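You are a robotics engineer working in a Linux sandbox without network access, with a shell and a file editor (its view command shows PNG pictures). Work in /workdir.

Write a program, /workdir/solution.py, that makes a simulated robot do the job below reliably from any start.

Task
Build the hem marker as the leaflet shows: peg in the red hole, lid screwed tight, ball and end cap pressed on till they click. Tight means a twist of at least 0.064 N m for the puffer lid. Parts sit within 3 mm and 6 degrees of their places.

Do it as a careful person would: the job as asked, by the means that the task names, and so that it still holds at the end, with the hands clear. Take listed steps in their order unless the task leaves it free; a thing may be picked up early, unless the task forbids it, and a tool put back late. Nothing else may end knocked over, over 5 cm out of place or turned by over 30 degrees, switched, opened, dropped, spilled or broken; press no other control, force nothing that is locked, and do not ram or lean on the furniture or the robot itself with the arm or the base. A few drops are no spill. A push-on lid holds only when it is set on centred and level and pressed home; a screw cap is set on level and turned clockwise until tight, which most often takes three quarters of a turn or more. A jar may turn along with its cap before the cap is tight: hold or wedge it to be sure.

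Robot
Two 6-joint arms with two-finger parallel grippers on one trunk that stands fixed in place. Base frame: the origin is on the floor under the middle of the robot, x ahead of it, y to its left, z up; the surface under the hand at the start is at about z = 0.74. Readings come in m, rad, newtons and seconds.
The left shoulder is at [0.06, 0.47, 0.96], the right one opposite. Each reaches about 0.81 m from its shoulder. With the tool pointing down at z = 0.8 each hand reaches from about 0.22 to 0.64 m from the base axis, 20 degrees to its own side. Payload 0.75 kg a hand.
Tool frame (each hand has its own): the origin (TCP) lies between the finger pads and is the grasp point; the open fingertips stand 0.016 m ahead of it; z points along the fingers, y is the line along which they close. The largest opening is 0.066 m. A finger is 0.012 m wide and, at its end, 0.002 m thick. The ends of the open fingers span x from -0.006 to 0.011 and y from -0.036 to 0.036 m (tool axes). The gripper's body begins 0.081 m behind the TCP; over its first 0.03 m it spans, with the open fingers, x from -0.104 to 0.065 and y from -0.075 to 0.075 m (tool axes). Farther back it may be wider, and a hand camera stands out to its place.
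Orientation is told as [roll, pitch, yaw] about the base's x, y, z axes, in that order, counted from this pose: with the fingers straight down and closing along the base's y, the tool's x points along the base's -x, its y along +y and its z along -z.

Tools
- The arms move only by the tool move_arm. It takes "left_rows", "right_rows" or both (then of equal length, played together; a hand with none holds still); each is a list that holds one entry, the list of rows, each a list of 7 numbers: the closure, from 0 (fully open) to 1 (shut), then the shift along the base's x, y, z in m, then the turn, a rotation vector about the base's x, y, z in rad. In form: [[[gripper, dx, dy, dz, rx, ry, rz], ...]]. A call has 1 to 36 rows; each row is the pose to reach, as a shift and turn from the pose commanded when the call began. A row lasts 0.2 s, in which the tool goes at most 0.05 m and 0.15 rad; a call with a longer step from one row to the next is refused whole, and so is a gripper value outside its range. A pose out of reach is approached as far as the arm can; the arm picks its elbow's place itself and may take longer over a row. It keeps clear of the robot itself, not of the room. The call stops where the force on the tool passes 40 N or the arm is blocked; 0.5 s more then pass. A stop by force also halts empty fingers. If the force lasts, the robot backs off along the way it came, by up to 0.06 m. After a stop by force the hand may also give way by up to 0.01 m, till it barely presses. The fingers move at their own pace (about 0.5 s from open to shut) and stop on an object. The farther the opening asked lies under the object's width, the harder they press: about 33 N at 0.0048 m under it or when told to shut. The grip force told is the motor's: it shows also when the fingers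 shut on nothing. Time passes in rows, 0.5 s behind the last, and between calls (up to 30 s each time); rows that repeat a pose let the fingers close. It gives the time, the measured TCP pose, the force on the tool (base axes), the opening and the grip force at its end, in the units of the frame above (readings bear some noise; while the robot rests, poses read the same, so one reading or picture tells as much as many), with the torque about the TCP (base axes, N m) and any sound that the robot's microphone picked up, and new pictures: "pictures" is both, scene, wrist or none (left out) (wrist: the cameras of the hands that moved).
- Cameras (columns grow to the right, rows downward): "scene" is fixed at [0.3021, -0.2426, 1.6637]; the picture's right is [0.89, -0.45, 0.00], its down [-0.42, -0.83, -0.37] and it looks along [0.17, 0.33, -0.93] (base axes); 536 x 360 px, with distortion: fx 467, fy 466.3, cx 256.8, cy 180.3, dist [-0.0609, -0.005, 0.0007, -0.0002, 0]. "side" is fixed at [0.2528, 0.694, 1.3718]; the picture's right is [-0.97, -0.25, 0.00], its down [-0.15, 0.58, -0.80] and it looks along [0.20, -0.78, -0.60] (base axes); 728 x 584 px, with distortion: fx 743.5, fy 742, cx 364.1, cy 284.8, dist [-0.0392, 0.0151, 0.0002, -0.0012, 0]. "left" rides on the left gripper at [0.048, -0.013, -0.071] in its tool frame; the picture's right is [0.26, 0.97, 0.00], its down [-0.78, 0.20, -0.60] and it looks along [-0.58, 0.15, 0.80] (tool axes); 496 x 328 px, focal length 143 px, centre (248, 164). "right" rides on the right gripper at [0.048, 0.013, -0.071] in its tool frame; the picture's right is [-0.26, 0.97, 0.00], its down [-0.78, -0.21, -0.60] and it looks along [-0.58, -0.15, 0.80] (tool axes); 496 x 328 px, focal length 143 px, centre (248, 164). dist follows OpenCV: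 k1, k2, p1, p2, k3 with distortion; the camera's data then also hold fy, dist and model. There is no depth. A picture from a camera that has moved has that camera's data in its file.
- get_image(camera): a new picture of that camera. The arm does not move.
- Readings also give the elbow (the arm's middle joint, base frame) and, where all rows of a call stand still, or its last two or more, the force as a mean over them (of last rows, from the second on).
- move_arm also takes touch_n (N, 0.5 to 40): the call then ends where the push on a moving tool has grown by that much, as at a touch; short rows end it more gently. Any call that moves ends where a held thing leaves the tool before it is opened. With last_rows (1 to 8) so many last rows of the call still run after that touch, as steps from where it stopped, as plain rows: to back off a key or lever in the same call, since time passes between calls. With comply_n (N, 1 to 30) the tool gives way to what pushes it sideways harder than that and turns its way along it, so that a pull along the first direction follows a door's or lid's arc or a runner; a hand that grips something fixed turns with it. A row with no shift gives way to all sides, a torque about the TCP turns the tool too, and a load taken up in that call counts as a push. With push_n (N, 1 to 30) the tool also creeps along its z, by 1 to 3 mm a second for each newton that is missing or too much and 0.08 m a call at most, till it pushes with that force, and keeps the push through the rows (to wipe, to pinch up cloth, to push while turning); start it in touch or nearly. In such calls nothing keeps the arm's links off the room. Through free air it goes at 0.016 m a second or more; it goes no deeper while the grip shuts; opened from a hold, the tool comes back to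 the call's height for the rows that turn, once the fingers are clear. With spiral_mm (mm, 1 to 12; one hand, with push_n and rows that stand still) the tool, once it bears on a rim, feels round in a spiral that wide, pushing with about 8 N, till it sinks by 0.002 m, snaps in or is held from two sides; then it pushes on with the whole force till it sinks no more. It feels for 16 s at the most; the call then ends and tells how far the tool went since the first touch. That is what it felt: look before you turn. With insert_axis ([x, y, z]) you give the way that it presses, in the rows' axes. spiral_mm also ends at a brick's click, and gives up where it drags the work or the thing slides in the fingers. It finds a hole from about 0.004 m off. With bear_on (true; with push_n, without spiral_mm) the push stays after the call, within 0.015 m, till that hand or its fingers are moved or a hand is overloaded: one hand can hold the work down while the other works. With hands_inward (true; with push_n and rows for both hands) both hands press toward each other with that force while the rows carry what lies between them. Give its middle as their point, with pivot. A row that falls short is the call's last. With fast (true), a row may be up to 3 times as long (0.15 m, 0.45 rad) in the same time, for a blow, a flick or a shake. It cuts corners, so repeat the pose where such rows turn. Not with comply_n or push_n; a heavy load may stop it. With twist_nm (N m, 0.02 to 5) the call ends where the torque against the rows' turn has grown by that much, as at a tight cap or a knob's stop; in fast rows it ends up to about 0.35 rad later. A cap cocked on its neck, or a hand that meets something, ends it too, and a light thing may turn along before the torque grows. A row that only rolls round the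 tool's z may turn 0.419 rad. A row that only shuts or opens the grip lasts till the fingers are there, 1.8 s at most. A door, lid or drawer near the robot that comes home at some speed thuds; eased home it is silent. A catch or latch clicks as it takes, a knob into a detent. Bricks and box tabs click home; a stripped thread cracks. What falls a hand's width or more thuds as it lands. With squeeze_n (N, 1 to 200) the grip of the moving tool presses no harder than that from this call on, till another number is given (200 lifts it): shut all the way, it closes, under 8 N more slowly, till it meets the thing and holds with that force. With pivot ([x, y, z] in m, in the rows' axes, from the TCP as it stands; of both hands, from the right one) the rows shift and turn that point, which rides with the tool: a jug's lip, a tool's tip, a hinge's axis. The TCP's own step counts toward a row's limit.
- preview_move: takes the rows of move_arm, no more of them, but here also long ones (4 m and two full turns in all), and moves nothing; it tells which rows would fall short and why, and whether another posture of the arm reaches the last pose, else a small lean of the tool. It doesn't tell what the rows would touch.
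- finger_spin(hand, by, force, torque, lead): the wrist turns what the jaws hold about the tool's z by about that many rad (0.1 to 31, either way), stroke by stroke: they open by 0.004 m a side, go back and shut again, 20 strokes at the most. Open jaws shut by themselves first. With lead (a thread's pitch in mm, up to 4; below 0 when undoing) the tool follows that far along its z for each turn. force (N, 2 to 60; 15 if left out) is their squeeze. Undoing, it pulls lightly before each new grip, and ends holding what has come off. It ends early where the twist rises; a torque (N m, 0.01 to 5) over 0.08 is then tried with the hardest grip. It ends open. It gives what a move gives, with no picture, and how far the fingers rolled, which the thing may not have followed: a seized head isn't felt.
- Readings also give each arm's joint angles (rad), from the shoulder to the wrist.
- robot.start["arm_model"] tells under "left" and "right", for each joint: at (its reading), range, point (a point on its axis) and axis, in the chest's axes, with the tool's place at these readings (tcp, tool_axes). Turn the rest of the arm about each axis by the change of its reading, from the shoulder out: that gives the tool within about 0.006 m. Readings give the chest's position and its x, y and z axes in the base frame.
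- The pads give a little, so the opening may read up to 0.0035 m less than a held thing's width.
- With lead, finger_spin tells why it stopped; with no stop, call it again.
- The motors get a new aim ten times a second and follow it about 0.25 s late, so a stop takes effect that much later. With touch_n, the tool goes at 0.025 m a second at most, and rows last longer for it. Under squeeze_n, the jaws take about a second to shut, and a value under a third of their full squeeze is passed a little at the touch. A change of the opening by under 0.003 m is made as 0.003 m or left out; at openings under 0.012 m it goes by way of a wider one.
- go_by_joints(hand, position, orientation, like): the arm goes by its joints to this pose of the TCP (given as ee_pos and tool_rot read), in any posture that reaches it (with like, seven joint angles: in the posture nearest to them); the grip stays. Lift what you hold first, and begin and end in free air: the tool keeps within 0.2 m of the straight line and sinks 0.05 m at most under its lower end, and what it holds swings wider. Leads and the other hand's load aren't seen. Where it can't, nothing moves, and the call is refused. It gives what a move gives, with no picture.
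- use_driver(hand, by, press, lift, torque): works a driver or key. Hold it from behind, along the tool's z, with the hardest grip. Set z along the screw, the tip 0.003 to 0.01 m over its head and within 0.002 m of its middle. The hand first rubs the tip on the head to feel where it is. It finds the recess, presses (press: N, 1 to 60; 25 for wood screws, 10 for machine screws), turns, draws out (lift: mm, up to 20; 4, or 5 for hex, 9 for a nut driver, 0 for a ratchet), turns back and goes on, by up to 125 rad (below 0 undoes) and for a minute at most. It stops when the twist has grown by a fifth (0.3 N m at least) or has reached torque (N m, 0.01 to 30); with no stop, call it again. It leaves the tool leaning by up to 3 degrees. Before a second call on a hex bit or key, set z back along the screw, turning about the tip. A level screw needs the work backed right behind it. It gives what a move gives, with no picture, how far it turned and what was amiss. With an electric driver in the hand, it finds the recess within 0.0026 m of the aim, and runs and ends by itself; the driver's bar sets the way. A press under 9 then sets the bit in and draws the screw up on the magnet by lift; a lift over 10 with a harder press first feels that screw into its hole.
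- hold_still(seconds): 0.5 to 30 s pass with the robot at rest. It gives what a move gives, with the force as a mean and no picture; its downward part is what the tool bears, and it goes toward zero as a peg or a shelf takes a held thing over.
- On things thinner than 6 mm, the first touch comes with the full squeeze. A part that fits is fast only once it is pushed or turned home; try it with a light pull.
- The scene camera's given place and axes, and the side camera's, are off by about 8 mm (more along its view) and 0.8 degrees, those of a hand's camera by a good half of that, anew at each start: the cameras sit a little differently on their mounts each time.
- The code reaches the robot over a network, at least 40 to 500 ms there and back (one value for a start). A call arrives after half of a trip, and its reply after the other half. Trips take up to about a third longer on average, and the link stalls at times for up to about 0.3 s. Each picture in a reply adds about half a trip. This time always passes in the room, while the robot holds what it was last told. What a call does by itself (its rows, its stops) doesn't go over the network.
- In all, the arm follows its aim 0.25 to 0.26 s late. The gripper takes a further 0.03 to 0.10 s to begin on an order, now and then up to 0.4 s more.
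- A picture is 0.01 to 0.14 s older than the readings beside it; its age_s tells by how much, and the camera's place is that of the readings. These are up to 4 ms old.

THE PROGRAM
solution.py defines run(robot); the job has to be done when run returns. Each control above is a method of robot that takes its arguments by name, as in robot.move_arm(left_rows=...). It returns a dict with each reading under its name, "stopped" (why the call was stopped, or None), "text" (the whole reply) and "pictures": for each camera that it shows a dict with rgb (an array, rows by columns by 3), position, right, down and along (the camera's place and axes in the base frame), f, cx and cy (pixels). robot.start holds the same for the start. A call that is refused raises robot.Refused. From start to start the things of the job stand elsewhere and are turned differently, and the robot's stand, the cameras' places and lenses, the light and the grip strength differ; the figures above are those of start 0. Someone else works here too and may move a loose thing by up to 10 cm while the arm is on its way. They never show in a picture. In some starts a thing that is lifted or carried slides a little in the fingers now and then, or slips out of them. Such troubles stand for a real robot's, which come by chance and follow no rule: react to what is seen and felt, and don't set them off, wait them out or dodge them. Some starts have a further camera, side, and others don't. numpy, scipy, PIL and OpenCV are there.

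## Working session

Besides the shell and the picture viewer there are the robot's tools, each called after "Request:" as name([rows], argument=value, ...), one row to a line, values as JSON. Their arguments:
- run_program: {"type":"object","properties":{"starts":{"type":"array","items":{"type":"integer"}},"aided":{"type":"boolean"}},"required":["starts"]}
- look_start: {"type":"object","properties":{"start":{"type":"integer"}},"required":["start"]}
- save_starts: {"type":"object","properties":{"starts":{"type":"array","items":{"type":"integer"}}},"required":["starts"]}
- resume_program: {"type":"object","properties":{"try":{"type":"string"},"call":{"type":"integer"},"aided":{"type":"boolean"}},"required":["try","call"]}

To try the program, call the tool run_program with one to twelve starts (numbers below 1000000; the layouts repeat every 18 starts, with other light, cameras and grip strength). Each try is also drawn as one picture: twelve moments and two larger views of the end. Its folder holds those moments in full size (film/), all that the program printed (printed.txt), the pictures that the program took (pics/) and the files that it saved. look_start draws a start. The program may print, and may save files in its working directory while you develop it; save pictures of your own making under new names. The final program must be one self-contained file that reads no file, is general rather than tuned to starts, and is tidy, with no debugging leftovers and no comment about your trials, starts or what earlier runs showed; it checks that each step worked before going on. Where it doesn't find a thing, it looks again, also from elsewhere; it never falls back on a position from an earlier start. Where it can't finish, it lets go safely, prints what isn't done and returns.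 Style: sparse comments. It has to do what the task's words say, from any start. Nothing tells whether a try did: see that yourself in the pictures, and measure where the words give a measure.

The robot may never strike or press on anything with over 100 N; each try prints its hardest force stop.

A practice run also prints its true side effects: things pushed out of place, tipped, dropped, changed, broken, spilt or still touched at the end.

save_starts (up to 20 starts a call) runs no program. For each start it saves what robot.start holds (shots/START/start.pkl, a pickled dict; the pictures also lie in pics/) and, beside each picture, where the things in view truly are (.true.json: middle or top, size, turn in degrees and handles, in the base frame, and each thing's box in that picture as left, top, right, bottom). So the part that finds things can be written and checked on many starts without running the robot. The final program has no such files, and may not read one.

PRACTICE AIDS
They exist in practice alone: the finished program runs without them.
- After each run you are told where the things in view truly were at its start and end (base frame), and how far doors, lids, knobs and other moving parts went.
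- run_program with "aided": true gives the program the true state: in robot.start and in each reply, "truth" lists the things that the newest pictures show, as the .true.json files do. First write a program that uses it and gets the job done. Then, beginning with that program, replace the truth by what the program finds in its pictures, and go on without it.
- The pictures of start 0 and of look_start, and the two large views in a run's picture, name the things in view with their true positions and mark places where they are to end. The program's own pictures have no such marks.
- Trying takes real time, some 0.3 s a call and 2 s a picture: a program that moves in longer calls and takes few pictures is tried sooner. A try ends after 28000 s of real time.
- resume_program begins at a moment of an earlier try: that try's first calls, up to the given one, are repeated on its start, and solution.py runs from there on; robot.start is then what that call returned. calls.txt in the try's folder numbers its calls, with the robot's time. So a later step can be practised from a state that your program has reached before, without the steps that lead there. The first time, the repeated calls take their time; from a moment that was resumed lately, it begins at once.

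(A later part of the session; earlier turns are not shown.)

```bash
cd /workdir; cat src/e_belief.py src/f_arm.py src/g_planning.py
```

```text
# ---------------------------------------------------------------- belief

class Node:
    """An uncertain pose, told in its parent's frame."""
    size = 6

    def __init__(self, belief, T, parent=None):
        self.belief, self.T, self.parent = belief, T, parent
        self.slot = belief.enrol(self)

    def move(self, step):
        self.T = nudge(self.T, step)

    def slope(self):
        return np.eye(6)

    def world(self):
        return self.parent.world() @ self.T if self.parent else self.T

    def rides_on(self, other):
        return self is other or bool(self.parent and self.parent.rides_on(other))

    def twist(self, point):
        """How a point of it shifts and turns in the base's axes with each unknown."""
        G = self.parent.twist(point) if self.parent else np.zeros((6, len(self.belief.cover)))
        G[:, self.slot] = lever(self.world(), point) @ self.slope()
        return G

    def play(self, shift, twist, axes=np.eye(3), pivot=None):
        """The ways it may move, given as spreads along and about some axes."""
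        T = self.world()
        spread = np.r_[np.broadcast_to(shift, 3) * MM, np.broadcast_to(twist, 3) * DEG]
        return np.linalg.solve(lever(T, T[:3, 3] if pivot is None else pivot), np.kron(np.eye(2), axes) * spread)

    def loosen(self, play, afresh=False):
        if afresh:
            self.belief.cover[self.slot] = self.belief.cover[:, self.slot] = 0
        self.belief.cover[self.slot, self.slot] += play @ play.T

    def fade(self, keep):
        scale = np.ones(len(self.belief.cover))
        scale[self.slot] = keep
        self.belief.cover *= np.outer(scale, scale)

    def attach(self, parent):
        T, F = self.world(), np.eye(len(self.belief.cover))
        G = self.twist(T[:3, 3]) - (parent.twist(T[:3, 3]) if parent else 0)
        F[self.slot] = np.linalg.solve(lever(T, T[:3, 3]), G)
        self.belief.cover = F @ self.belief.cover @ F.T
        self.parent = parent
        self.put(T)

    def put(self, T):
        self.T = inv(self.parent.world()) @ T if self.parent else T


def lever(T, point):
    """Takes a twist in the frame T to the shift and turn at a point, in the base's axes."""
    L = np.zeros((6, 6))
    L[:3, :3] = L[3:, 3:] = T[:3, :3]
    L[:3, 3:] = skew(T[:3, 3] - point) @ T[:3, :3]
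    return L


class Camera(Node):
    def __init__(self, belief, T, shift, twist, parent=None):
        super().__init__(belief, T, parent)
        self.gain = np.ones(3, np.float32)
        self.loosen(self.play(shift, twist, self.world()[:3, :3]))


class Part(Node):
    def __init__(self, belief, name, kind):
        super().__init__(belief, np.eye(4))
        self.name, self.kind, self.lying = name, kind, kind.rests[:1]
        self.known = self.sure = False
        self.seat = None

    def placed(self):
        return self.known and (not isinstance(self.parent, Part) or self.parent.placed())

    def centre(self):
        return apply(self.world(), self.kind.bulk.centre)

    def loosen(self, play, afresh=False):
        super().loosen(play * np.r_[np.ones(5), not self.kind.round][:, None], afresh)

    def rattle(self, keep):
        """Lets a fitted part move within its play."""
        T, shift, twist, height = self.seat
        self.fade(keep)
        self.T = blend(T, self.T, keep)
        self.loosen(self.play(shift, twist, self.world()[:3, :3], apply(self.world(), EZ * height * MM)) * np.sqrt(1 - keep ** 2))

    def sliding(self, shift, twist):
        return self.play((shift, shift, 0.1), (0.1, 0.1, twist), pivot=self.centre())


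class Hand(Node):
    """Where a tool truly is: the motors' readings corrected for joint offsets, flex, the arm's seat and a wobble."""
    size = 24
    SPREAD = np.r_[20, 20, 25, 55, 35, 35, 0, 4, 5, 15, 15, 15, 5, 5, 5, 9, 9, 9] * 1e-3
    WOBBLE = np.r_[[0.35 * MM] * 3, [0.12 * DEG] * 3]

    def __init__(self, belief, kinematics, q):
        super().__init__(belief, np.eye(4))
        self.kinematics, self.fault, self.q, self.load = kinematics, np.zeros(24), q, kinematics.load(q)
        self.loosen(np.diag(np.r_[self.SPREAD, self.WOBBLE]))
        self.move(0)

    def move(self, step):
        self.fault = self.fault + step
        self.seat = shifted(turned(np.eye(4), self.fault[15:18], self.kinematics.shoulder), self.fault[12:15])
        self.wobble = nudge(np.eye(4), self.fault[18:])
        self.angles = self.q + self.fault[:6] + self.fault[6:12] * self.load
        self.T = self.tool(self.angles)

    def slope(self):
        J = self.kinematics.jacobian(self.angles)
        seat = lever(frame(self.kinematics.shoulder), self.T[:3, 3])
        return np.c_[np.kron(np.eye(2), self.T[:3, :3].T) @ np.c_[J, J * self.load, seat], np.eye(6)]

    def arrive(self, q, shaken=0.0):
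        """Takes new readings. The farther it went, the less is left of the old wobble."""
        keep = np.exp(-norm(q - self.q) / 0.2 - 0.03)
        fade = np.r_[np.ones(18), [keep] * 6]
        self.fade(fade)
        self.loosen(np.diag(np.r_[np.zeros(18), self.WOBBLE * np.sqrt(1 - keep ** 2 + shaken ** 2)]))
        self.q, self.load = q, self.kinematics.load(q)
        self.move(self.fault * (fade - 1))

    def links(self, angles):
        return self.seat @ self.kinematics.links(angles)

    def tool(self, angles):
        return self.links(angles)[..., 6, :, :] @ self.wobble

    def solve(self, T):
        return self.kinematics.solve(inv(self.seat) @ T @ inv(self.wobble))

    def follow(self, poses):
        return np.unwrap(np.vstack([self.angles, self.solve(np.array(poses))[0]]), axis=0)[1:]

    def reading(self, angles):
        q = angles - self.fault[:6]
        return q - self.fault[6:12] * self.kinematics.load(q)


class Belief:
    """All uncertain poses with their joint covariance, corrected by pictures."""

    def __init__(self):
        self.nodes, self.cover = [], np.zeros((0, 0))

    def enrol(self, node):
        self.nodes.append(node)
        self.cover = np.pad(self.cover, (0, node.size))
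        return slice(len(self.cover) - node.size, len(self.cover))

    def memory(self):
        return self.cover.copy(), [dict(vars(node)) for node in self.nodes]

    def recall(self, memory):
        self.cover = memory[0].copy()
        for node, fields in zip(self.nodes, memory[1]):
            vars(node).update(fields)

    def settle(self, outlines, tolerances, moved):
        """Two steps towards the poses that meet the targets; returns the covariance that would follow."""
        twists = [outline.twist() for outline in outlines]
        for _ in range(2):
            A, b = np.zeros_like(self.cover), np.zeros(len(moved))
            for outline, G, tolerance in zip(outlines, twists, tolerances):
                H, e = outline.evidence(tolerance)
                A += G.T @ H @ G
                b -= G.T @ e
            cover = np.linalg.solve(np.eye(len(b)) + self.cover @ A, self.cover)
            step = cover @ (b + A @ moved) - moved
            moved += step
            for node in self.nodes:
                node.move(step[node.slot])
        return (cover + cover.T) / 2

    def fit(self, views):
        """Fits all poses to the views, coarsely by colour, then by edges; returns the outlines."""
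        moved = np.zeros(len(self.cover))
        outlines = [outline for view in views for outline in view.outlines()]
        radii = np.minimum([2.6 * outline.doubt(self.cover) for outline in outlines], 48)
        if (radii > 4).any():
            while (radii > 4).any():
                for outline, radius in zip(outlines, radii):
                    outline.place(outline.body.world())
                    outline.slide(radius) if radius > 4 else outline.snap(3)
                self.settle(outlines, 0.7 * radii.clip(3), moved)
                radii = radii / 2.2
            outlines = [outline for view in views for outline in view.outlines()]
        for radius in (3.5, 2.5, 1.5, 1.5):
            for outline in outlines:
                outline.place(outline.body.world())
                outline.snap(radius)
            sound = [outline for outline in outlines if radius > 2 or outline.quality() > 0.3]
            cover = self.settle(sound, [0.6 * radius] * len(sound), moved)
        self.cover = cover
        return outlines


def hunt(views, node, play, count=2000):
    """Searches widely for where a node's outlines fit the colours best; returns that fit."""
    rng, best = np.random.default_rng(0), 0.0
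    for reach in (2.2, 1.6, 1.3):
        tries = rng.uniform(-1, 1, (count, play.shape[1])) @ play.T
        tries[0] = 0
        total, weight = np.zeros(count), 6.0
        for outline in [outline for view in views for outline in view.outlines(node)]:
            pick, G = outline.sparse(), outline.twist()[:, node.slot]
            if len(pick):
                T, C = outline.body.world(), outline.view.camera.world()
                twists = tries @ G.T
                arms = outline.X[pick] @ T[:3, :3].T
                swept = np.cross(twists[:, 3:], arms[:, None])
                X = T[:3, 3] + arms[:, None] + twists[:, :3] + swept + np.cross(twists[:, 3:], swept) / 2
                share = outline.weight[pick] * outline.weight[outline.rim].sum() / outline.weight[pick].sum()
                total += share @ outline.contrast(outline.view.pixels(apply(inv(C), X)), reach, pick)
                weight += share.sum()
        node.move(tries[np.argmax(total)])
        play, count, best = play * 0.3, 400, float(total.max() / weight)
    return best


# ---------------------------------------------------------------- arms

FULL_WIDTH = 66 * MM


class Arm:
    """An arm with its hand and camera. Its joints sag and stick, so the aims lead the wanted angles."""
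    SAG = np.array([0, -2.7, -2.5, -6, -6.5, 0]) * 1e-3
    GIVE = np.array([7, 7, 7, 18, 19, 40]) * 1e-3

    def __init__(self, belief, start, side):
        self.side, self.kinematics = side, Kinematics(start, side)
        self.hand = Hand(belief, self.kinematics, self.kinematics.read(start, side))
        mount = inv(read_pose(start, side)) @ camera_pose(start['pictures'][side])
        self.camera = Camera(belief, mount, 4.5, 0.3, self.hand)
        self.aim, self.width, self.closure = self.hand.q, start[side + '_width'], 0.0
        self.extra, self.run = np.zeros((2, 6)), np.zeros(6)
        self.held = self.grasp = None
        self.home = frame((0.28, 1.04 * self.kinematics.shoulder[1], 1.04), DOWN)

    def band(self, q):
        """The least and the most by which the aim can differ from angles at rest."""
        load = self.kinematics.load(q)
        half = np.array([4.5, 1.5 + 1.5 * abs(load[1]), 7, 2.4, 1.3, 5]) * 1e-3
        return np.sort(self.SAG * load + np.array([-half, half]) + self.extra, axis=0)

    def aims_along(self, path):
        q, aim, aims, self.run = self.hand.q, self.aim, [], np.zeros(6)
        for goal in map(self.hand.reading, path):
            lo, hi = self.band(goal)
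            step = (goal - q) * (np.abs(goal - q) > 4e-4)
            aim = np.where(step != 0, goal + np.where(step > 0, hi, lo), np.clip(aim, q + lo, q + hi))
            if not aims:
                aims.append(aim - step)
            q, self.run = q + step, self.run * (self.run * step >= 0) + step
            aims.append(aim)
        return np.array(aims)

    def slope(self, point):
        return lever(frame(self.hand.T[:3, 3]), point) @ self.kinematics.jacobian(self.hand.angles)

    def lead(self, force, point):
        """By how much the aims must lead for the hand to push with a force at a point."""
        return self.GIVE * (force @ self.slope(point)[:3])

    def sway(self, point):
        """The angles per shift of a point on the hand, sparing the joints that stick most."""
        lo, hi = self.band(self.hand.q)
        J = self.slope(point) * np.r_[1, 1, 1, [0.04] * 3][:, None]
        return np.linalg.solve(J.T @ J + np.diag(2 * (hi - lo)) ** 2, J[:3].T)

    def eased(self, path, pace):
        """Angles for each row along a path, starting and ending gently."""
        path = np.array(path)
        steps = np.linspace(0, len(path) - 1, 25)
        dense = np.array([np.interp(steps, range(len(path)), joint) for joint in path.T]).T
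        cost = np.r_[0, np.cumsum(self.stride(dense) + 1e-9)]
        marks = ease(int(1.5 * cost[-1] / pace) + 2) * cost[-1]
        return np.array([np.interp(marks, cost, joint) for joint in dense.T]).T

    def stride(self, angles):
        """The steps between angles as shares of the longest row."""
        T = self.kinematics.tool(angles)
        turning = np.arccos(np.clip(((T[1:, :3, :3] * T[:-1, :3, :3]).sum((1, 2)) - 1) / 2, -1, 1))
        joints = np.abs(np.diff(angles, axis=0)).max(1)
        return np.max([norm(np.diff(T[:, :3, 3], axis=0)) / 0.048, turning / 0.145, joints / 0.2], axis=0)

    def note(self, reply, driven, free):
        """Takes new readings, and learns from how the joints followed through free air."""
        q = self.kinematics.read(reply, self.side)
        if driven and reply['stopped']:
            self.aim = q
        elif driven and free:
            self.extra += 0.2 * np.clip(self.aim - q - self.band(q), -0.008, 0.008) * [self.run < -0.006, self.run > 0.006]
        self.hand.arrive(q, 0.0 if free else 1.0)
        self.width, self.force = reply[self.side + '_width'], np.array(reply[self.side + '_wrist_force'])

    def hold(self):
        """The grasp as it turned out."""
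        return Grasp(inv(self.held.T), self.grasp.width, self.grasp.point, 0.0, self.grasp.fits)

    def fingers(self, width=None):
        return [(FINGERS[side], frame(EY * side * (self.width if width is None else width) / 2)) for side in (1, -1)]

    def bulks(self, angles=None):
        links = self.hand.links(self.hand.angles if angles is None else angles)
        found = [(PALM, links[6]), (FOREARM, links[2])] + [(bulk, links[6] @ T) for bulk, T in self.fingers()]
        return found + ([(self.held.kind.bulk, links[6] @ self.held.T)] if self.held else [])

    def screens(self, own):
        """The bodies with which it hides things from a camera."""
        links = inv(self.hand.T) @ self.hand.links(self.hand.angles)
        found = [Body(bulk.shape, self.hand, T, False, (1.2 if own else 2.5) * MM) for bulk, T in self.fingers()]
        if not own:
            found += [Body(shape, self.hand, links[k], False, 4 * MM) for shape, k in ((PALM.shape, 6), (FOREARM.shape, 2), (UPPER_ARM, 1))]
        return found

    def strain(self, T):
        """Angles for tool poses and how awkward they are; infinite where out of reach."""
        angles, reach = self.hand.solve(T)
        q, (lo, hi) = angles - self.hand.fault[:6], self.kinematics.limits
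        spare = np.minimum(q - lo, hi - q).min(-1)
        cost = 2 * ramp(reach, 0.52, 0.578) ** 2 + 2 * ramp(q[..., 4], 0.65, 0.22) ** 2 + ramp(spare, 0.4, 0.05) ** 2
        return angles, np.where((reach < 0.578) & (q[..., 4] > 0.22) & (q[..., 4] < 1.95) & (spare > 0.05), cost, np.inf)


def ease(steps):
    t = np.arange(1, steps + 1) / steps
    return t * t * (3 - 2 * t)


# ---------------------------------------------------------------- planning

class Ground:
    """The tables seen from above: where the green top lies, and how high unknown things beside it may stand."""
    CELL, CORNER = 4 * MM, np.array([0.0, -0.9])
    GRID = np.dstack([*(np.mgrid[0:250, 0:450] * CELL + CORNER[:, None, None]), np.full((250, 450), TABLE)])

    def __init__(self, view):
        self.green, self.bare = np.zeros((2,) + self.GRID.shape[:2], bool)
        self.add(view)

    def seen(self, view, image, height=0.0):
        Xc = apply(inv(view.camera.world()), self.GRID + EZ * height)
        uv = view.pixels(Xc)
        return sample(image, uv) * (view.inside(uv, 2) & (Xc[..., 2] > 0.03))

    def add(self, view):
        def patches(colour):
            return cv2.morphologyEx((self.seen(view, view.like(colour)) > 0.5).astype(np.uint8), cv2.MORPH_OPEN, np.ones((5, 5)))

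        _, label, stats, _ = cv2.connectedComponentsWithStats(patches('table') | self.green)
        if len(stats) < 2:
            raise Trouble('the green table is not in view')
        self.green = label == 1 + np.argmax(stats[1:, cv2.CC_STAT_AREA])
        self.bare |= cv2.erode(patches('wood'), np.ones((3, 3))) > 0
        self.top = cv2.fillConvexPoly(np.zeros(label.shape, np.uint8), cv2.convexHull(cv2.findNonZero(self.green.astype(np.uint8))), 1) > 0
        self.inset = distance_transform_edt(self.top) * self.CELL
        x, y = self.GRID[..., 0], self.GRID[..., 1]
        unknown = (y < y[self.top].min()) & (x > x[self.top].min() - 0.03) & ~self.bare
        self.height = TABLE - 2.5 * MM + np.clip(3 * distance_transform_edt(unknown) * self.CELL - 0.02, 0, 0.125)
        self.height[(x < 0.17) & (np.abs(y) < 0.7)] = 0.88
        self.height[x > 0.78] = 1.3

    def cells(self, X):
        return ((X[..., :2] - self.CORNER) / self.CELL + 0.5).astype(int)

    def lookup(self, grid, X):
        cells = self.cells(X)
        return grid.take(np.ravel_multi_index((cells[..., 0], cells[..., 1]), grid.shape, mode='clip'))


class Room:
    """What an arm has to keep clear of."""

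    def __init__(self, ground, bulks):
        self.ground, self.bulks = ground, bulks

    def distance(self, X):
        return np.minimum(X[..., 2] - self.ground.lookup(self.ground.height, X), self.beside(X))

    def beside(self, X):
        flat = X.reshape(-1, 3)
        room = np.full(len(flat), 0.05)
        for bulk, T in self.bulks:
            corners = apply(T, bulk.corners)
            lo, hi = corners.min(0) - bulk.pad, corners.max(0) + bulk.pad
            near = np.nonzero((flat[:, 2] < hi[2]) & (flat[:, 2] > lo[2]))[0]
            for k in (1, 0):
                value = flat[near, k]
                near = near[(value > lo[k]) & (value < hi[k])]
            room[near] = np.minimum(room[near], bulk.distance(apply(inv(T), flat[near])))
        return room.reshape(X.shape[:-1])

    def clearance(self, arm, angles, width, load=None):
        """For each set of angles, how far the hand, its load and the forearm stay from everything."""
        points, margin, out = hand_points(0), HAND_MARGIN, []
        spread = np.r_[np.zeros(len(PALM_SKIN)), np.repeat([0.5, -0.5], len(FINGER_SKIN))]
        if load is not None:
            points, margin, spread = np.vstack([points, load]), *(np.pad(v, (0, len(load))) for v in (margin, spread))
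        margin, width = np.r_[margin, np.full(len(FOREARM_SKIN), 0.01)], np.broadcast_to(width, len(angles))
        for k in range(0, len(angles), 200):
            links = arm.hand.links(angles[k:k + 200]).swapaxes(-1, -2)
            local = points + np.multiply.outer(width[k:k + 200], np.outer(spread, EY))
            X = np.hstack([P @ links[:, j, :3, :3] + links[:, j, 3:, :3] for P, j in ((local, 6), (FOREARM_SKIN, 2))])
            out.append((self.distance(X) - margin).min(1))
        return np.concatenate(out + [np.zeros(0)])

    def judge(self, arm, ways, widths, load=None):
        """The cost of short ways of the tool (..., poses, 4, 4), by reach and by room; widths are per pose."""
        angles, cost = arm.strain(ways)
        steady = (np.abs(np.diff(angles, axis=-2)) < 1.3).all((-1, -2))
        cost = np.where(steady, (cost.max(-1) + cost[..., 0]) / 2, np.inf)
        widths, least = np.broadcast_to(widths, angles.shape[:-1]), np.full(cost.shape, np.inf)
        for k in range(ways.shape[-3]):
            alive = np.isfinite(cost) & (least > 3 * MM)
            least[alive] = np.minimum(least[alive], self.clearance(arm, angles[alive, k], widths[alive, k], load))
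        return np.where(least > 3 * MM, cost + 1.5 * ramp(least, 9 * MM, 3 * MM) ** 2, np.inf)

    def route(self, arm, goal, width):
        """Sets of angles that lead from where the arm is to the goal in straight, free steps."""
        load = apply(arm.held.T, arm.held.kind.skin) if arm.held else None
        ends, rng = np.array([arm.hand.angles, goal]), np.random.default_rng(0)
        tools, room = arm.hand.tool(ends), self.clearance(arm, ends, width, load)
        drawn, cost = arm.strain(np.array([shifted(T @ at(0, 0, -back), EZ * up * MM) for T in tools
                                           for back, up in ((50, 0), (0, 50), (50, 50), (0, 110), (90, 90))]))
        raised = [end - np.eye(6)[1] * lift for end in ends for lift in (0.12, 0.3, 0.5)]
        mixed = ends[0] + (ends[1] - ends[0]) * rng.uniform(0, 1, (30, 6)) + rng.uniform([-.4, -.7, 0, 0, 0, 0], [.4, 0, .6, 0, .3, 0], (30, 6))
        stops = np.vstack([drawn[np.isfinite(cost)], raised, mixed, arm.hand.solve(arm.home)[0]])
        stops = stops[(stops > arm.kinematics.limits[0] + 0.1).all(1) & (stops < arm.kinematics.limits[1] - 0.1).all(1) & (stops[:, 4] < 1.95)]
        stops = np.vstack([ends, stops[self.clearance(arm, stops, width, load) > 10 * MM]])
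        length = norm((stops[:, None] - stops) * (0.55, 0.55, 0.4, 0.2, 0.25, 0.11))
        weight, tried = length + 0.05, set()
        while True:
            total, before = dijkstra(weight, indices=0, return_predecessors=True)
            if np.isinf(total[1]):
                raise Trouble(f'no free way for the {arm.side} arm')
            chain = [1]
            while chain[0]:
                chain.insert(0, before[chain[0]])
            for i, j in [edge for edge in zip(chain, chain[1:]) if edge not in tried]:
                tried |= {(i, j), (j, i)}
                angles = np.linspace(stops[i], stops[j], int(length[i, j] / (10 * MM)) + 3)
                gone = norm(arm.hand.tool(angles)[:, None, :3, 3] - tools[:, :3, 3])
                if (self.clearance(arm, angles, width, load) < (room - 2.5 * MM + 0.12 * gone).min(1).clip(max=10 * MM)).any():
                    weight[i, j] = weight[j, i] = np.inf
                    break
            else:
                return stops[chain]
```

```bash
cd /workdir; cat src/h_workshop.py
```

```text
# ---------------------------------------------------------------- moving and looking

class Workshop:
    """The robot with what it believes of the things on the table."""

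    def __init__(self, robot):
        self.robot, self.belief, start = robot, Belief(), robot.start
        self.arms = [Arm(self.belief, start, side) for side in ('left', 'right')]
        self.cameras = {arm.side: arm.camera for arm in self.arms}
        self.cameras['scene'] = Camera(self.belief, camera_pose(start['pictures']['scene']), 9, 0.7)
        self.lenses = start['pictures']
        self.parts = {name: Part(self.belief, name, kind) for name, kind in make_kinds().items()}
        rule, ball = self.parts['rule'], self.parts['ball']
        rule.lying = [shifted(rule.kind.rest(-EY), EZ * 14 * MM)]
        ball.lying = [ball.kind.rest((-1, 0, 0.35))]
        self.ground, self.views, self.clicks, self.rng = None, [], 0, np.random.default_rng(0)

    def other(self, arm):
        return self.arms[arm is self.arms[0]]

    def room(self, arm=None, without=()):
        """The surroundings of an arm; with none given, the table and its things alone."""
        bulks = [(part.kind.bulk, part.world()) for part in self.parts.values()
                 if part.placed() and not any(map(part.rides_on, [*without, *(a.hand for a in self.arms)]))]
        return Room(self.ground, bulks + (self.other(arm).bulks() if arm else []))

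    def note(self, reply, driven, free=True):
        for arm in self.arms:
            arm.note(reply, arm is driven, free or arm is not driven)
        self.clicks += 'click' in reply['text']
        return reply

    def play(self, arm, aims, rest=1, free=True, **options):
        """Sends aims as rows, in as many calls as it takes, unless one is stopped."""
        path = [arm.aim]
        for aim, stride in zip(aims, arm.stride(np.vstack([arm.aim, aims]))):
            path += list(np.linspace(path[-1], aim, int(stride) + 2)[1:])
        path = path[1:] + path[-1:] * rest
        while True:
            rows = np.array([offset(arm.kinematics.tool(arm.aim), T) for T in arm.kinematics.tool(path[:36])])
            rows = rows[np.maximum.accumulate(norm(rows[:, 3:])) < 2.2]
            order = {arm.side + '_rows': [[[float(arm.closure), *row] for row in rows.tolist()]]}
            reply = self.robot.move_arm(**order, **options)
            arm.aim, path = path[len(rows) - 1], path[len(rows):]
            if self.note(reply, arm, free)['stopped'] or not path:
                return reply

    def follow(self, arm, path, **options):
        reply = self.play(arm, arm.aims_along(path), **options)
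        if reply['stopped'] and options.get('free', True):
            raise Trouble(f'the {arm.side} arm was stopped: {reply["stopped"]}')
        return reply

    def travel(self, arm, T, width=None, pace=0.75):
        """Goes to a pose by a free way."""
        if width is not None:
            arm.closure = np.clip(1 - width / FULL_WIDTH, 0, 1)
        stops = self.room(arm).route(arm, arm.hand.solve(T)[0], max(arm.width, width or 0))
        self.follow(arm, np.vstack([arm.eased(pair, pace) for pair in zip(stops, stops[1:])]))

    def glide(self, arm, *poses, pace=0.15, **options):
        """Goes through poses in straight lines."""
        paths, start, angles = [], arm.hand.T, arm.hand.angles
        for T in poses:
            line = arm.hand.solve(np.array([blend(start, T, t) for t in np.linspace(0, 1, 7)[1:]]))[0]
            line = np.unwrap(np.vstack([angles, line]), axis=0)
            paths.append(arm.eased(line, pace))
            start, angles = T, line[-1]
        return self.follow(arm, np.vstack(paths), **options)

    def grip(self, arm, width, rest=3, **options):
        arm.closure = np.clip(1 - width / FULL_WIDTH, 0, 1)
        return self.play(arm, arm.aim[None], rest, False, **options)

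    def relax(self, arm):
        self.play(arm, [arm.hand.q + arm.band(arm.hand.q).mean(0)], free=False)

    def park(self, arm):
        if norm(offset(arm.hand.T, arm.home)[:3]) > 0.05 and not arm.held:
            self.travel(arm, arm.home)

    def bodies(self, camera):
        found = [Body(part.kind.shape, part, fitted=bool(part.kind.grasps)) for part in self.parts.values() if part.placed()]
        return found + [body for arm in self.arms for body in arm.screens(arm.camera is camera)]

    def view(self, name):
        table = self.ground.GRID[self.ground.green][::7] if self.ground else Ground.GRID[95:140:2, 175:275:2].reshape(-1, 3)
        return View(self.robot.get_image(camera=name)['pictures'][name], self.cameras[name], self.bodies(self.cameras[name]), table)

    def look(self, *names):
        """Corrects the belief by new pictures, and searches them for what is not where it was."""
        for part in self.parts.values():
            if part.seat:
                part.rattle(0.7)
        self.views = [self.view(name) for name in names]
        memory = self.belief.memory()
        self.refit()
        lost = [part for part in self.loose() if part.known and self.seen(part)[0] < 0.55 and self.seen(part)[1] > part.kind.bulk.radius * 600]
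        if lost:
            self.belief.recall(memory)
            for part in lost:
                part.known = False
            self.refit()
        self.find_missing()

    def loose(self):
        return [self.parts[name] for name in SEARCH_ORDER if not self.parts[name].parent]

    def refit(self):
        for view in self.views:
            view.bodies = self.bodies(view.camera)
        self.outlines = self.belief.fit(self.views)

    def seen(self, part):
        """How well a part's outlines met the last pictures, and how long they are."""
        mine = [outline for outline in self.outlines if outline.body.node is part]
        weights = np.array([outline.weight.sum() for outline in mine])
        return (weights @ [outline.quality() for outline in mine] / weights.sum(), weights.sum()) if mine else (0.0, 0.0)

    # ---- finding things

    def survey(self):
        for arm in self.arms:
            arm.aim = arm.kinematics.solve(arm.home)[0]
            like = np.zeros(7)
            like[JOINTS] = arm.kinematics.sign * (arm.aim - arm.kinematics.zero)
            self.note(self.robot.go_by_joints(hand=arm.side, position=arm.home[:3, 3].tolist(), orientation=[0, 0, 0], like=like.tolist()), arm, False)
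        self.views = [self.view('scene')]
        self.ground = Ground(self.views[0])
        self.find_leaflet(self.views[0])
        self.find_missing()
        for arm in self.arms:
            for k, T in enumerate(self.lookouts(arm)[:2]):
                self.travel(arm, T)
                if k == 0:
                    self.calibrate(arm)
                self.look(arm.side)
            self.park(arm)
        self.overview()
        self.ground = Ground(self.views[0])
        self.find_leaflet(self.views[0])
        self.locate(self.parts['rule'])
        self.parts['rest'].put(self.parts['rule'].world() @ at(0, 20, 95) @ about(0, np.pi / 2))
        self.parts['rest'].known = True

    def overview(self):
        """Looks from above with the free hands out of the way, and searches anew for what is in doubt."""
        for arm in self.arms:
            self.park(arm)
        for part in self.loose():
            part.known &= part.sure
        self.look('scene')

    def locate(self, part):
        """Looks from the hands for a part that the overview did not show."""
        for arm in self.arms:
            for T in self.lookouts(arm):
                if not (part.known or arm.held):
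                    self.park(self.other(arm))
                    with suppress(Trouble):
                        self.travel(arm, T, FULL_WIDTH)
                        self.look(arm.side)
        if not part.known:
            raise Trouble(f'the {part.name} is not to be seen')

    @staticmethod
    def lookouts(arm):
        side = np.sign(arm.home[1, 3])
        return [frame((x, y * side, z), turn(EZ * yaw * side) @ turn(-EY * lean) @ DOWN) for x, y, z, yaw, lean in (
            (0.36, 0.17, 0.93, -0.3, 0.0), (0.47, 0.24, 0.9, -1.5, 0.3), (0.42, 0.1, 0.9, 0.5, 0.1), (0.42, 0.12, 0.9, -2.2, -0.3))]

    def calibrate(self, arm):
        """Finds how the hand's camera sits from how it shows the fingers."""
        views = []
        for width in (20 * MM, 42 * MM, FULL_WIDTH):
            self.grip(arm, width, 4)
            views.append(self.view(arm.side))
            views[-1].bodies = [Body(shape, arm.hand, T, grow=0) for side, (bulk, T) in zip((1, -1), arm.fingers())
                                for shape in (bulk.shape, screw_holes(side))]
        axes = arm.hand.T[:3, :3]
        hunt(views, arm.camera, arm.camera.play((10, 10, 15), 0, axes), 4000)
        for view in views:
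            view.bodies[0].fitted = view.bodies[2].fitted = False
        hunt(views, arm.camera, arm.camera.play((3, 3, 5), 0, axes), 5000)
        for view in views:
            view.bodies[0].fitted = view.bodies[2].fitted = True
        arm.camera.loosen(arm.camera.play(0.5, 0.25), afresh=True)
        holes = [outline.quality() for outline in self.belief.fit(views) if isinstance(outline.shape[0], Mark)]
        arm.camera.loosen(arm.camera.play((0.3, 0.3, 0.4 if sum(holes) > 3.5 else 3), 0.05, arm.camera.world()[:3, :3]))

    def find_leaflet(self, view):
        leaflet, ground = self.parts['leaflet'], self.ground
        x, y = ground.GRID[..., 0], ground.GRID[..., 1]
        paper = ground.seen(view, view.like('white')) > 0.5
        paper &= (x > x[ground.top].min() + 0.18) & (y > y[ground.top].min()) & (y < y[ground.top].max() - 0.01)
        _, label, stats, _ = cv2.connectedComponentsWithStats(cv2.morphologyEx(paper.astype(np.uint8), cv2.MORPH_CLOSE, np.ones((3, 3))))
        if len(stats) < 2:
            raise Trouble('the leaflet is not in view')
        paper = label == 1 + np.argmax(stats[1:, cv2.CC_STAT_AREA])
        edge = x[np.argmax(paper.sum(1) * ground.CELL > 0.2), 0]
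        ends = np.percentile(y[paper & (np.abs(x - edge - 0.012) < 0.01)], (1, 99))
        leaflet.put(frame((edge, ends.mean(), TABLE)))
        leaflet.known, bodies = True, view.bodies
        view.bodies = [Body(leaflet.kind.shape, leaflet)] + [body for body in bodies if body.node is not leaflet]
        hunt([view], leaflet, leaflet.play((15, 30, 0), (0, 0, 3)))
        view.bodies[0].fitted = False

    def find_missing(self):
        found = [part for part in self.loose() if not part.known and self.find(part, part.lying)]
        if found:
            self.refit()
        for part in found:
            part.sure = self.views[0].camera is self.cameras['scene'] and self.seen(part)[0] > 0.7

    def guesses(self, view, kind, rests):
        """Poses on the table at which a part's outline fits patches of its colour, with how well."""
        like, found = view.like(kind.colour) * view.unexplained(), []
        size = (sum(getattr(piece, 'volume', 0) for piece in kind.shape) ** (1 / 3)) / self.ground.CELL
        eye = view.camera.world()[:3, 3]
        for rest in rests:
            middle = apply(rest, kind.weight_centre)
            top = self.ground.seen(view, like, middle[2] - TABLE) * self.ground.top
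            blobs = cv2.GaussianBlur(top, (0, 0), 0.4 * size) - 0.6 * cv2.GaussianBlur(top, (0, 0), 1.2 * size)
            if kind.bulk.radius > 0.08:
                blobs = cv2.GaussianBlur(top, (0, 0), 1.5 * size) * 3
            peaks = np.argwhere((blobs == cv2.dilate(blobs, np.ones((7, 7)))) & (blobs > max(0.08, 0.45 * blobs.max())))
            turns = 1 if kind.round and abs(rest[2, 2]) > 0.99 else int(np.clip(kind.bulk.radius / (2.2 * MM), 16, 40))
            for i, j in sorted(peaks, key=lambda peak: -blobs[tuple(peak)])[:3]:
                spot = np.r_[self.ground.GRID[i, j, :2], middle[2]]
                scale = view.f[0] / norm(spot - eye)
                for T in frame(spot) @ about(2, np.arange(turns) * 2 * np.pi / turns) @ shifted(rest, -middle):
                    outline = Outline(view, kind.shape, T)
                    score = outline.slide(max(3, scale * (6 * MM + 0.2 * kind.bulk.radius)))
                    if score > 0.1:
                        uv = view.project(spot) + outline.target[0] - outline.uv[0]
                        ray = view.camera.world()[:3, :3] @ np.r_[(uv - view.c) / view.f, 1]
                        found.append((score, shifted(T, eye + ray * (spot[2] - eye[2]) / ray[2] - spot)))
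        return sorted(found, key=lambda guess: -guess[0])

    def find(self, part, rests):
        """Searches the last pictures for a loose part."""
        for view in self.views:
            view.bodies = self.bodies(view.camera)
        guesses, tried = [T for view in self.views for _, T in self.guesses(view, part.kind, rests)[:5]], []
        room, before, part.known = self.room(), part.T, True
        for view in self.views:
            view.bodies = self.bodies(view.camera)
        for T in guesses:
            part.put(T)
            if room.distance(apply(T, part.kind.weight_centre)[None])[0] > 4 * MM:
                tried.append((hunt(self.views, part, part.sliding(6, 9) * (1, 1, 0, 0, 0, 1), 300), part.T))
        score, part.T = max(tried, key=lambda one: one[0], default=(0, before))
        self.score = score
        if score < 0.22:
            part.T, part.known = before, False
            return False
        part.loosen(part.sliding(25, 8), afresh=True)
        if part.name == 'ball':
            part.loosen(part.play(0, 3, pivot=apply(part.world(), part.kind.weight_centre)))
        return True


SEARCH_ORDER = ('foot', 'rule', 'ball', 'puffer', 'slider', 'lid', 'cartridge', 'cap', 'peg')
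```

```bash
cd /workdir; cat src/i_choices.py src/j_skills.py
```

```text
# ---------------------------------------------------------------- choosing grasps and places

REGRASP = 2.5
NOTCH = 15 * DEG
SETTINGS = {'rule': [-EY], 'peg': [EZ, -EX], 'ball': [EZ, (-1, 0, 0.35)]}


class Mate:
    """A part's place on its host, how deep it goes from where its tip enters, and its play there."""

    def __init__(self, name, host, home, depth, play, tip=0, drop=0):
        self.name, self.host, self.home, self.play = name, host, home, play
        self.depth, self.drop, self.tip, self.way = depth * MM, drop * MM, EZ * tip * MM, EZ if tip else -EZ

    def pose(self, out):
        return self.home @ frame(-self.way * out)


MATES = [Mate('rule', 'foot', at(-20, 0, 5.2), 33.8, ((0.2, 0.2, 0.4), (0.7, 0.7, 0.8), 17)),
         Mate('peg', 'rule', at(0, -23.9, 74.1) @ about(0, -np.pi / 2), 24.2, ((0.3, 0.3, 1.2), 2, 24), tip=42.3),
         Mate('slider', 'rule', at(0, 0, 78.1), 112.2, ((0.2, 0.2, 0.7), (0.8, 1.3, 1), 20)),
         Mate('puffer', 'slider', at(58.1, 0, 3.2), 16.1, ((0.3, 0.3, 0.4), (0.7, 0.7, 1.3), 3)),
         Mate('cartridge', 'puffer', at(0, 0, 8), 35.4, ((0.5, 0.5, 0.6), 1.2, 20), drop=7),
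         Mate('lid', 'puffer', at(0, 0, 34.5), 9, ((0.2, 0.2, 1), 0.7, 5)),
         Mate('ball', 'lid', at(0, 0, 18.3), 9.7, ((0.2, 0.2, 1), 1, 5)),
         Mate('cap', 'rule', at(0, 0, 190.3), 7.7, ((0.2, 0.2, 1), 1, 5))]


def opening(width):
    return np.minimum(width + 14 * MM, FULL_WIDTH)


def tools_of(grasps):
    return np.array([g.T for g in grasps]), np.array([g.width for g in grasps]), np.array([g.cost for g in grasps])


class Planner(Workshop):
    def pick_costs(self, arm, part, poses, grasps):
        """The cost of taking up or setting down a part, for each pose and grasp."""
        local, width, extra = tools_of(grasps)
        G = poses[..., None, :, :] @ local
        slant = np.abs(G[..., 2, 1])
        level = slant < 0.2 + 0.65 * part.kind.slants.max()
        cost, G = np.full(level.shape, np.inf), G[level]
        ways = np.stack([G, G @ at(0, 0, -45), G @ at(0, 0, -20), shifted(G, EZ * 0.03)], 1)
        cost[level] = self.room(without=[part]).judge(arm, ways, np.broadcast_to(opening(width), level.shape)[level][:, None])
        return cost + extra + slant

    def fit_costs(self, arm, mate, grasps):
        """The cost of fitting a part, for each turn about its axis and grasp; and the turns."""
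        part, host = self.parts[mate.name], self.parts[mate.host].world()
        local, width, extra = tools_of(grasps)
        spins = about(2, -np.arange(0, 2 * np.pi - 0.01, NOTCH if part.kind.round else 7))
        G = spins[:, None] @ local
        last = host @ mate.pose(mate.drop)
        ways = [last @ G, last @ G @ at(0, 0, -40), host @ mate.pose(mate.depth + 0.02) @ G, host @ mate.pose(mate.depth / 2 + mate.drop) @ G]
        cost = self.room(without=[part]).judge(arm, np.stack(ways, 2), (width + 9 * MM)[:, None])
        lean = np.arccos(np.clip(local[:, :3, 2] @ mate.way, -1, 1))
        cost = cost + extra + np.where([g.fits for g in grasps], 0.4 * lean, np.inf)
        if part.name == 'lid':
            return self.strokes(arm, cost, arm.hand.solve(last @ G)[0]).min(0) + 0.6 * lean, spins
        return cost, spins

    @staticmethod
    def strokes(arm, cost, angles):
        """The cost of clockwise strokes, by the notches they span and the turn they start from."""
        cost = np.where(np.abs(np.roll(angles, -1, 0) - angles).max(-1) < 0.8, cost, np.inf)
        worst = np.maximum.accumulate([np.roll(cost, -k, 0) for k in range(10)])
        return worst + np.array([np.inf] * 3 + [6 / k - 0.6 for k in range(3, 10)])[:, None, None]

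    def leeway(self, part, poses):
        """How far a part stays from other things and from the table's edge, for poses in which it lies alike."""
        ground, taken = self.ground, np.zeros(self.ground.top.shape, np.uint8)
        for bulk, T in self.room(without=[part]).bulks:
            cv2.fillConvexPoly(taken, cv2.convexHull(ground.cells(apply(T, bulk.corners))[:, ::-1].astype(np.int32)), 1)
        free = np.minimum(distance_transform_edt(taken == 0) * ground.CELL, ground.inset - 0.012)
        skin = part.kind.skin[np.unique(np.floor(apply(poses[0], part.kind.skin)[:, :2] / 0.02), axis=0, return_index=True)[1]]
        corners = part.kind.bulk.corners[ConvexHull(apply(poses[0], part.kind.bulk.corners)[:, :2]).vertices]
        points = np.vstack([skin] + [corners + (np.roll(corners, 1, 0) - corners) * t for t in np.arange(4) / 4])
        return np.concatenate([ground.lookup(free, points @ T[:, :3, :3].swapaxes(1, 2) + T[:, None, :3, 3]).min(1)
                               for T in np.array_split(poses, len(poses) // 2000 + 1)])

    def places(self, part):
        """Where a part might be put: groups of poses that look alike, and what speaks against each."""
        kind, rng, found = part.kind, np.random.default_rng(0), []
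        for rest in map(kind.rest, SETTINGS.get(part.name, [EZ])):
            poses = about(2, rng.uniform(0, 2 * np.pi, 3000)) @ shifted(rest, -apply(rest, kind.bulk.centre) * (1, 1, 0))
            poses = shifted(poses, rng.normal((0.42, 0, 0), (0.08, 0.15, 0), (3000, 3)))
            room = self.leeway(part, poses)
            use = np.nonzero(room > 0.012)[0][:max(12000 // (len(kind.alike(rest)) * len(kind.grasps)), 14)]
            if len(use):
                found.append((np.array([kind.alike(T) for T in poses[use]]), ramp(room[use], 0.03, 0.012) + ramp(kind.steadiness(rest), 0.5, 0.1)))
        return found

    def prospects(self, part, fits):
        """The places with the cost of going on from each, and the cost of finishing by each arm and grasp."""
        places = self.places(part)
        if not places:
            return [], fits
        handle = {arm: np.vstack([self.pick_costs(arm, part, groups, part.kind.grasps).min(1) for groups, _ in places]) for arm in self.arms}
        for _ in range(3):
            value = REGRASP + np.concatenate([cost for _, cost in places]) + np.min([(handle[arm] + fits[arm]).min(1) for arm in self.arms], axis=0)
            fits = {arm: np.minimum(fits[arm], (handle[arm] + value[:, None]).min(0)) for arm in self.arms}
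        return list(zip([groups for groups, _ in places], np.split(value, np.cumsum([len(cost) for _, cost in places])))), fits

    def finishing(self, mate):
        return {arm: self.fit_costs(arm, mate, self.parts[mate.name].kind.grasps)[0].min(0) for arm in self.arms}

    def choose_pick(self, mate):
        """The cheapest arm, pose and grasp with which to begin bringing a part to its place."""
        part = self.parts[mate.name]
        poses = part.kind.alike(part.world())
        picks, fits = {arm: self.pick_costs(arm, part, poses, part.kind.grasps) for arm in self.arms}, self.finishing(mate)
        if min((picks[arm] + fits[arm]).min() for arm in self.arms) > REGRASP + 1.5:
            fits = self.prospects(part, fits)[1]
        arm = min(self.arms, key=lambda arm: (picks[arm] + fits[arm]).min())
        total = picks[arm] + fits[arm]
        k, g = np.unravel_index(total.argmin(), total.shape)
        return total.min(), arm, poses[k], part.kind.grasps[g]

    def choose_place(self, arm, mate):
        """The cost of going on by way of the table with what an arm holds, and the place for that."""
        options = [(np.inf, None)]
        for groups, value in self.prospects(arm.held, self.finishing(mate))[0]:
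            total = self.pick_costs(arm, arm.held, groups, [arm.hold()])[..., 0] + np.minimum(value, 50)[:, None]
            options.append((total.min(), groups[np.unravel_index(total.argmin(), total.shape)]))
        return min(options, key=lambda option: option[0])

    def outlook(self, site, mates):
        """Roughly the cost of the remaining steps with the foot standing at a site."""
        memory, total = self.belief.memory(), 0.0
        self.parts['foot'].put(site)
        for mate in mates:
            part = self.parts[mate.name]
            if part.known and not part.parent:
                ups = np.vstack([part.kind.alike(part.kind.rest(up))[:, 2, :3] for up in SETTINGS.get(part.name, [EZ])])
                grasps = [g for g in part.kind.grasps if ((ups @ g.T[:3, 2] < -0.45) & (np.abs(ups @ g.T[:3, 1]) < 0.2)).any()][::3]
                picks = np.array([self.pick_costs(arm, part, part.kind.alike(part.world(), 9), grasps).min(0) for arm in self.arms])
                fits = np.array([self.fit_costs(arm, mate, grasps)[0].min(0) for arm in self.arms])
                total += min((picks + fits).min(), picks.min() + fits.min() + REGRASP + 1, 25)
            part.parent, part.T, part.known = self.parts[mate.host], mate.home, True
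        self.belief.recall(memory)
        return total

    def drags(self, poses):
        """The cost of dragging the foot between poses in one go, and the arm and grasp for each."""
        foot, xy, yaw = self.parts['foot'], poses[:, :2, 3], np.arctan2(poses[:, 1, 0], poses[:, 0, 0])
        riders = Room(self.ground, [(p.kind.bulk, p.world()) for p in self.parts.values() if p is not foot and p.rides_on(foot)])
        grasps = [g for g in foot.kind.grasps if g.cost < 0.1 and all(
            (riders.beside(apply(foot.world() @ g.T @ at(0, 0, -back), hand_points(width))) - HAND_MARGIN).min() > 3 * MM
            for back, width in ((0, g.width), (0, g.width + 0.02), (25, g.width + 0.02), (45, g.width + 0.02)))]
        handle = np.hstack([self.pick_costs(arm, foot, poses, grasps) for arm in self.arms]) if grasps else np.full((len(poses), 1), np.inf)
        i, j = np.nonzero(np.triu((norm(xy[:, None] - xy) < 0.09) & (np.abs(wrap(yaw[:, None] - yaw)) < 70 * DEG), 1))
        t = np.arange(1, 6)[:, None] / 6
        between = about(2, yaw[i] + t * wrap(yaw[j] - yaw[i]))
        between[..., :3, 3] = poses[i, :3, 3] + t[..., None] * (poses[j, :3, 3] - poses[i, :3, 3])
        room = self.leeway(foot, np.vstack([poses[:1], between.reshape(-1, 4, 4)]))
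        least, effort = room[1:].reshape(5, -1).min(0), np.maximum(handle[i], handle[j])
        cost, means = np.full((2, len(poses), len(poses)), np.inf)
        cost[i, j] = cost[j, i] = np.where(least >= min(room[0], 7 * MM), 1.5 + 0.5 * effort.min(1) + ramp(least, 0.016, 0.007), np.inf)
        means[i, j] = means[j, i] = effort.argmin(1)
        return cost, lambda a, b: (self.arms[int(means[a, b]) // len(grasps)], grasps[int(means[a, b]) % len(grasps)])

    def choose_drag(self, mates, site=None):
        """Where the foot had best stand, and the arm, grasp and goal of the first drag on the way there, if any."""
        foot, rng = self.parts['foot'], np.random.default_rng(0)
        poses = shifted(about(2, rng.uniform(0, 2 * np.pi, 9000)), foot.world()[:3, 3] + rng.normal(size=(9000, 3)) * rng.uniform(0.01, 0.12, (9000, 1)) * (1, 1, 0))
        poses = poses[self.leeway(foot, poses) > 0.011]
        poses = poses[np.sort(np.unique(np.floor(poses[:, :2, [0, 3]].reshape(-1, 4) / (0.25, 0.025, 0.25, 0.025)), axis=0, return_index=True)[1])]
        poses = np.array([foot.world(), foot.world() if site is None else site, *poses[:450]])
        cost, means = self.drags(poses)
        total, before = dijkstra(cost, indices=0, return_predecessors=True)
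        best = 1
        if site is None or np.isinf(total[1]):
            yaw, cup = np.arctan2(poses[:, 1, 0], poses[:, 0, 0]), poses[:, :3] @ (0.038, 0, 0, 1)
            guess = 0.4 * total + np.min([5 * ramp(norm((cup - arm.kinematics.shoulder)[:, :2]), 0.59, 0.69) + 5 * ramp(np.abs(wrap(yaw - mid * DEG)), 0.3, 1.6)
                                          for arm, mid in zip(self.arms, (-180, -105))], axis=0)
            guess += sum(1.5 * ramp(norm((cup - part.centre())[:, :2]), 0.13, 0.06) for part in self.loose() if part is not foot)
            options, guess[:2] = [(self.outlook(poses[0], mates), 0)], np.inf
            while len(options) < 8 and np.isfinite(guess).any():
                k = guess.argmin()
                options.append((1 + 0.7 * total[k] + self.outlook(poses[k], mates), k))
                guess[norm(poses[:, :3, 3] - poses[k, :3, 3]) / 0.05 + np.abs(wrap(yaw - yaw[k])) / 0.5 < 1] = np.inf
            self.score, best = min(options)
        first = best
        while before[first] > 0:
            first = before[first]
        return poses[best], (*means(0, first), poses[first]) if best else None

    def choose_lookout(self, arm, mate, spin):
        """A pose from which the other hand best sees how a held part stands to its host."""
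        eye, part, host, memory = self.other(arm), arm.held, self.parts[mate.host], self.belief.memory()
        tools = [host.world() @ mate.pose(out) @ spin @ inv(part.T) for out in (mate.depth + 2 * MM, mate.depth + 0.02, mate.drop)]
        angles = arm.hand.solve(np.array(tools + [tools[-1] @ at(0, 0, -40)]))[0]
        site = apply(host.world() @ mate.pose(mate.depth), mate.tip)
        room = Room(self.ground, self.room().bulks + [bulk for q in angles for bulk in arm.bulks(q)])
        rng = np.random.default_rng(0)
        yaw, lean, roll = rng.uniform((-np.pi, 0, -np.pi), (np.pi, 1.7, np.pi), (3000, 3)).T
        aside = about(2, np.zeros(3000))
        aside[:, :3, 3] = -rng.uniform((-0.06, -0.03, 0.02), (0.055, 0.03, 0.1), (3000, 3))
        poses = frame(site) @ about(2, yaw) @ about(1, -lean) @ frame(R=DOWN) @ about(2, roll) @ aside
        stances, strain = eye.strain(poses)
        poses, stances, strain = (v[strain < 1.2] for v in (poses, stances, strain))
        free = room.clearance(eye, stances, FULL_WIDTH) > 12 * MM
        arm.hand.arrive(arm.hand.reading(angles[0]))
        for node in (part, host):
            node.loosen(node.play(1.5, 1.5))
        start, options = self.belief.memory(), [(np.inf, None)]
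        for T, q, cost in list(zip(poses[free], stances[free], strain[free]))[:45]:
            eye.hand.arrive(eye.hand.reading(q))
            outlines = [o for a in self.arms for o in Sight(self.lenses[a.side], a.camera, self.bodies(a.camera)).outlines(only=(part, host))]
            for outline in outlines:
                outline.trust = outline.weight * np.where(outline.rim, 1, 0.3)
            G = part.twist(site) - host.twist(site)
            cover = self.belief.settle(outlines, [9] * len(outlines), np.zeros(len(self.belief.cover)))
            options.append((np.log(np.diag(G @ cover @ G.T) @ (1, 1, 1, 3e-4, 3e-4, 3e-4)) + 0.3 * cost, T))
            self.belief.recall(start)
        self.belief.recall(memory)
        return min(options, key=lambda option: option[0])[1]


# ---------------------------------------------------------------- handling

class Fitter(Planner):
    site = None

    def holder(self, part):
        return next((arm for arm in self.arms if arm.held is part), None)

    def take(self, arm, part, T, grasp):
        part.put(T)
        self.park(self.other(arm))
        self.travel(arm, T @ grasp.T @ at(0, 0, -45), min(grasp.width + 26 * MM, FULL_WIDTH))
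        for back in (45, 18):
            if back < 45:
                self.glide(arm, part.world() @ grasp.T @ at(0, 0, -back), pace=0.3)
            self.look(arm.side)
            change = gap(T, part.world())
            if not part.known or norm(change[:3]) > 0.02 or norm(change[3:]) > 0.3:
                raise Trouble(f'the {part.name} is not where it was')
        arm.closure = 1 - opening(grasp.width) / FULL_WIDTH
        self.glide(arm, part.world() @ grasp.T, rest=2, free=False)
        self.grip(arm, 0, squeeze_n=200)
        if abs(arm.width + 1.5 * MM - grasp.width) > 4 * MM:
            self.withdraw(arm, opening(max(grasp.width, arm.width)))
            part.loosen(part.sliding(8, 15))
            raise Trouble(f'the grip on the {part.name} missed')
        arm.held, arm.grasp = part, grasp
        part.attach(arm.hand)
        self.centre(arm)
        part.loosen(part.play((1.2, 0.4, 1.2), (1, 3, 1), arm.hand.T[:3, :3], apply(part.world(), grasp.point)), afresh=True)

    def pick(self, arm, part, T, grasp):
        self.take(arm, part, T, grasp)
        self.glide(arm, shifted(arm.hand.T, EZ * 0.03), pace=0.25)
        self.check_hold(arm)

    @staticmethod
    def centre(arm):
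        """Moves the held part as the closing fingers do."""
        part, grasp = arm.held, arm.grasp
        point = apply(part.T, grasp.point)
        if not part.kind.round:
            part.T = turned(part.T, rotvec(swing(part.T[:3, :3] @ grasp.T[:3, 1], EY)), point)
        part.T = shifted(part.T, -EY * point[1])

    def check_hold(self, arm, *cameras):
        """Finds anew how the part sits in the fingers."""
        part = arm.held
        if arm.width < arm.grasp.width / 2:
            self.let_go(arm)
            part.known, part.lying = False, part.kind.rests
            raise Trouble(f'the {part.name} slipped out of the fingers')
        part.loosen(part.play((0.8, 0.15, 0.8), (0.3, 2, 0.3), arm.hand.T[:3, :3], apply(part.world(), arm.grasp.point)))
        self.look(arm.side, *cameras)

    def let_go(self, arm):
        part, arm.held = arm.held, None
        part.attach(None)

    def withdraw(self, arm, width):
        self.grip(arm, width)
        self.glide(arm, arm.hand.T @ at(0, 0, -42), pace=0.25)

    def put(self, arm, T):
        part = arm.held
        self.park(self.other(arm))
        self.travel(arm, shifted(T, EZ * 0.03) @ inv(part.T))
        self.check_hold(arm)
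        self.glide(arm, shifted(T, -EZ * MM) @ inv(part.T), rest=2, free=False)
        self.leave(arm)

    def drag(self, arm, grasp, T):
        foot = self.parts['foot']
        self.take(arm, foot, foot.world(), grasp)
        goal = T @ inv(foot.T)
        self.glide(arm, goal, pace=0.3, free=False)
        miss = offset(arm.hand.T, goal)
        if norm(miss[:2]) > 4 * MM or abs(miss[5]) > 3 * DEG:
            self.glide(arm, shifted(turned(goal, EZ * miss[5], goal[:3, 3]), miss[:3] * (1, 1, 0)), free=False)
        self.glide(arm, arm.hand.T, free=False)
        self.leave(arm)

    def site_foot(self, mates):
        """Drags the foot to where the remaining steps can be reached."""
        foot, site = self.parts['foot'], None
        for _ in range(7):
            site, drag = self.choose_drag(mates, site)
            if drag:
                self.drag(*drag)
            miss = gap(site, foot.world())
            if norm(miss[:3]) < 0.012 and norm(miss[3:]) < 8 * DEG:
                break
        self.site = foot.world()

    def leave(self, arm):
        """Lets go of a part that touches the table."""
        part = arm.held
        self.let_go(arm)
        T = part.world()
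        rest = part.kind.rest(T[2, :3] if not part.kind.round else (-np.hypot(*T[2, :2]), 0, T[2, 2]))
        up = rest[2, :3] if not part.kind.round or abs(rest[2, 2]) > 0.99 else np.r_[unit(T[2, :2]) * -rest[2, 0], rest[2, 2]]
        part.put(part.kind.laid(turned(T, rotvec(swing(T[:3, :3] @ up, EZ)), part.centre())))
        part.loosen(part.sliding(3, 5), afresh=True)
        if part.kind.round and abs(rest[2, 2]) < 0.9:
            part.loosen(part.play(0, 4, pivot=apply(part.world(), part.kind.weight_centre)))
        part.lying = part.kind.rests[:1 if part.name == 'foot' else None]
        self.withdraw(arm, opening(arm.grasp.width))
        self.look(arm.side)

    def bring(self, mate):
        """One move of a part towards its place; tells whether it has arrived."""
        part, foot = self.parts[mate.name], self.parts['foot']
        arm = self.holder(part)
        if not (arm and foot.known and foot.sure):
            self.overview()
            self.locate(foot)
        if not arm:
            if self.site is None or norm(gap(self.site, foot.world())[:3]) > 0.015:
                self.site_foot(MATES[MATES.index(mate):])
            self.locate(part)
            cost, arm, T, grasp = self.choose_pick(mate)
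            if np.isinf(cost):
                self.site = None
                raise Trouble(f'no way to take the {part.name}')
            self.pick(arm, part, T, grasp)
        costs, spins = self.fit_costs(arm, mate, [arm.hold()])
        cost, T = self.choose_place(arm, mate) if costs.min() > REGRASP + 0.5 else (np.inf, None)
        if cost < costs.min():
            self.put(arm, T)
            return False
        if np.isinf(costs.min()):
            raise Trouble(f'no way on with the {part.name}')
        Fitting(self, arm, mate, spins[costs.argmin()]).carry_out()
        return True
```

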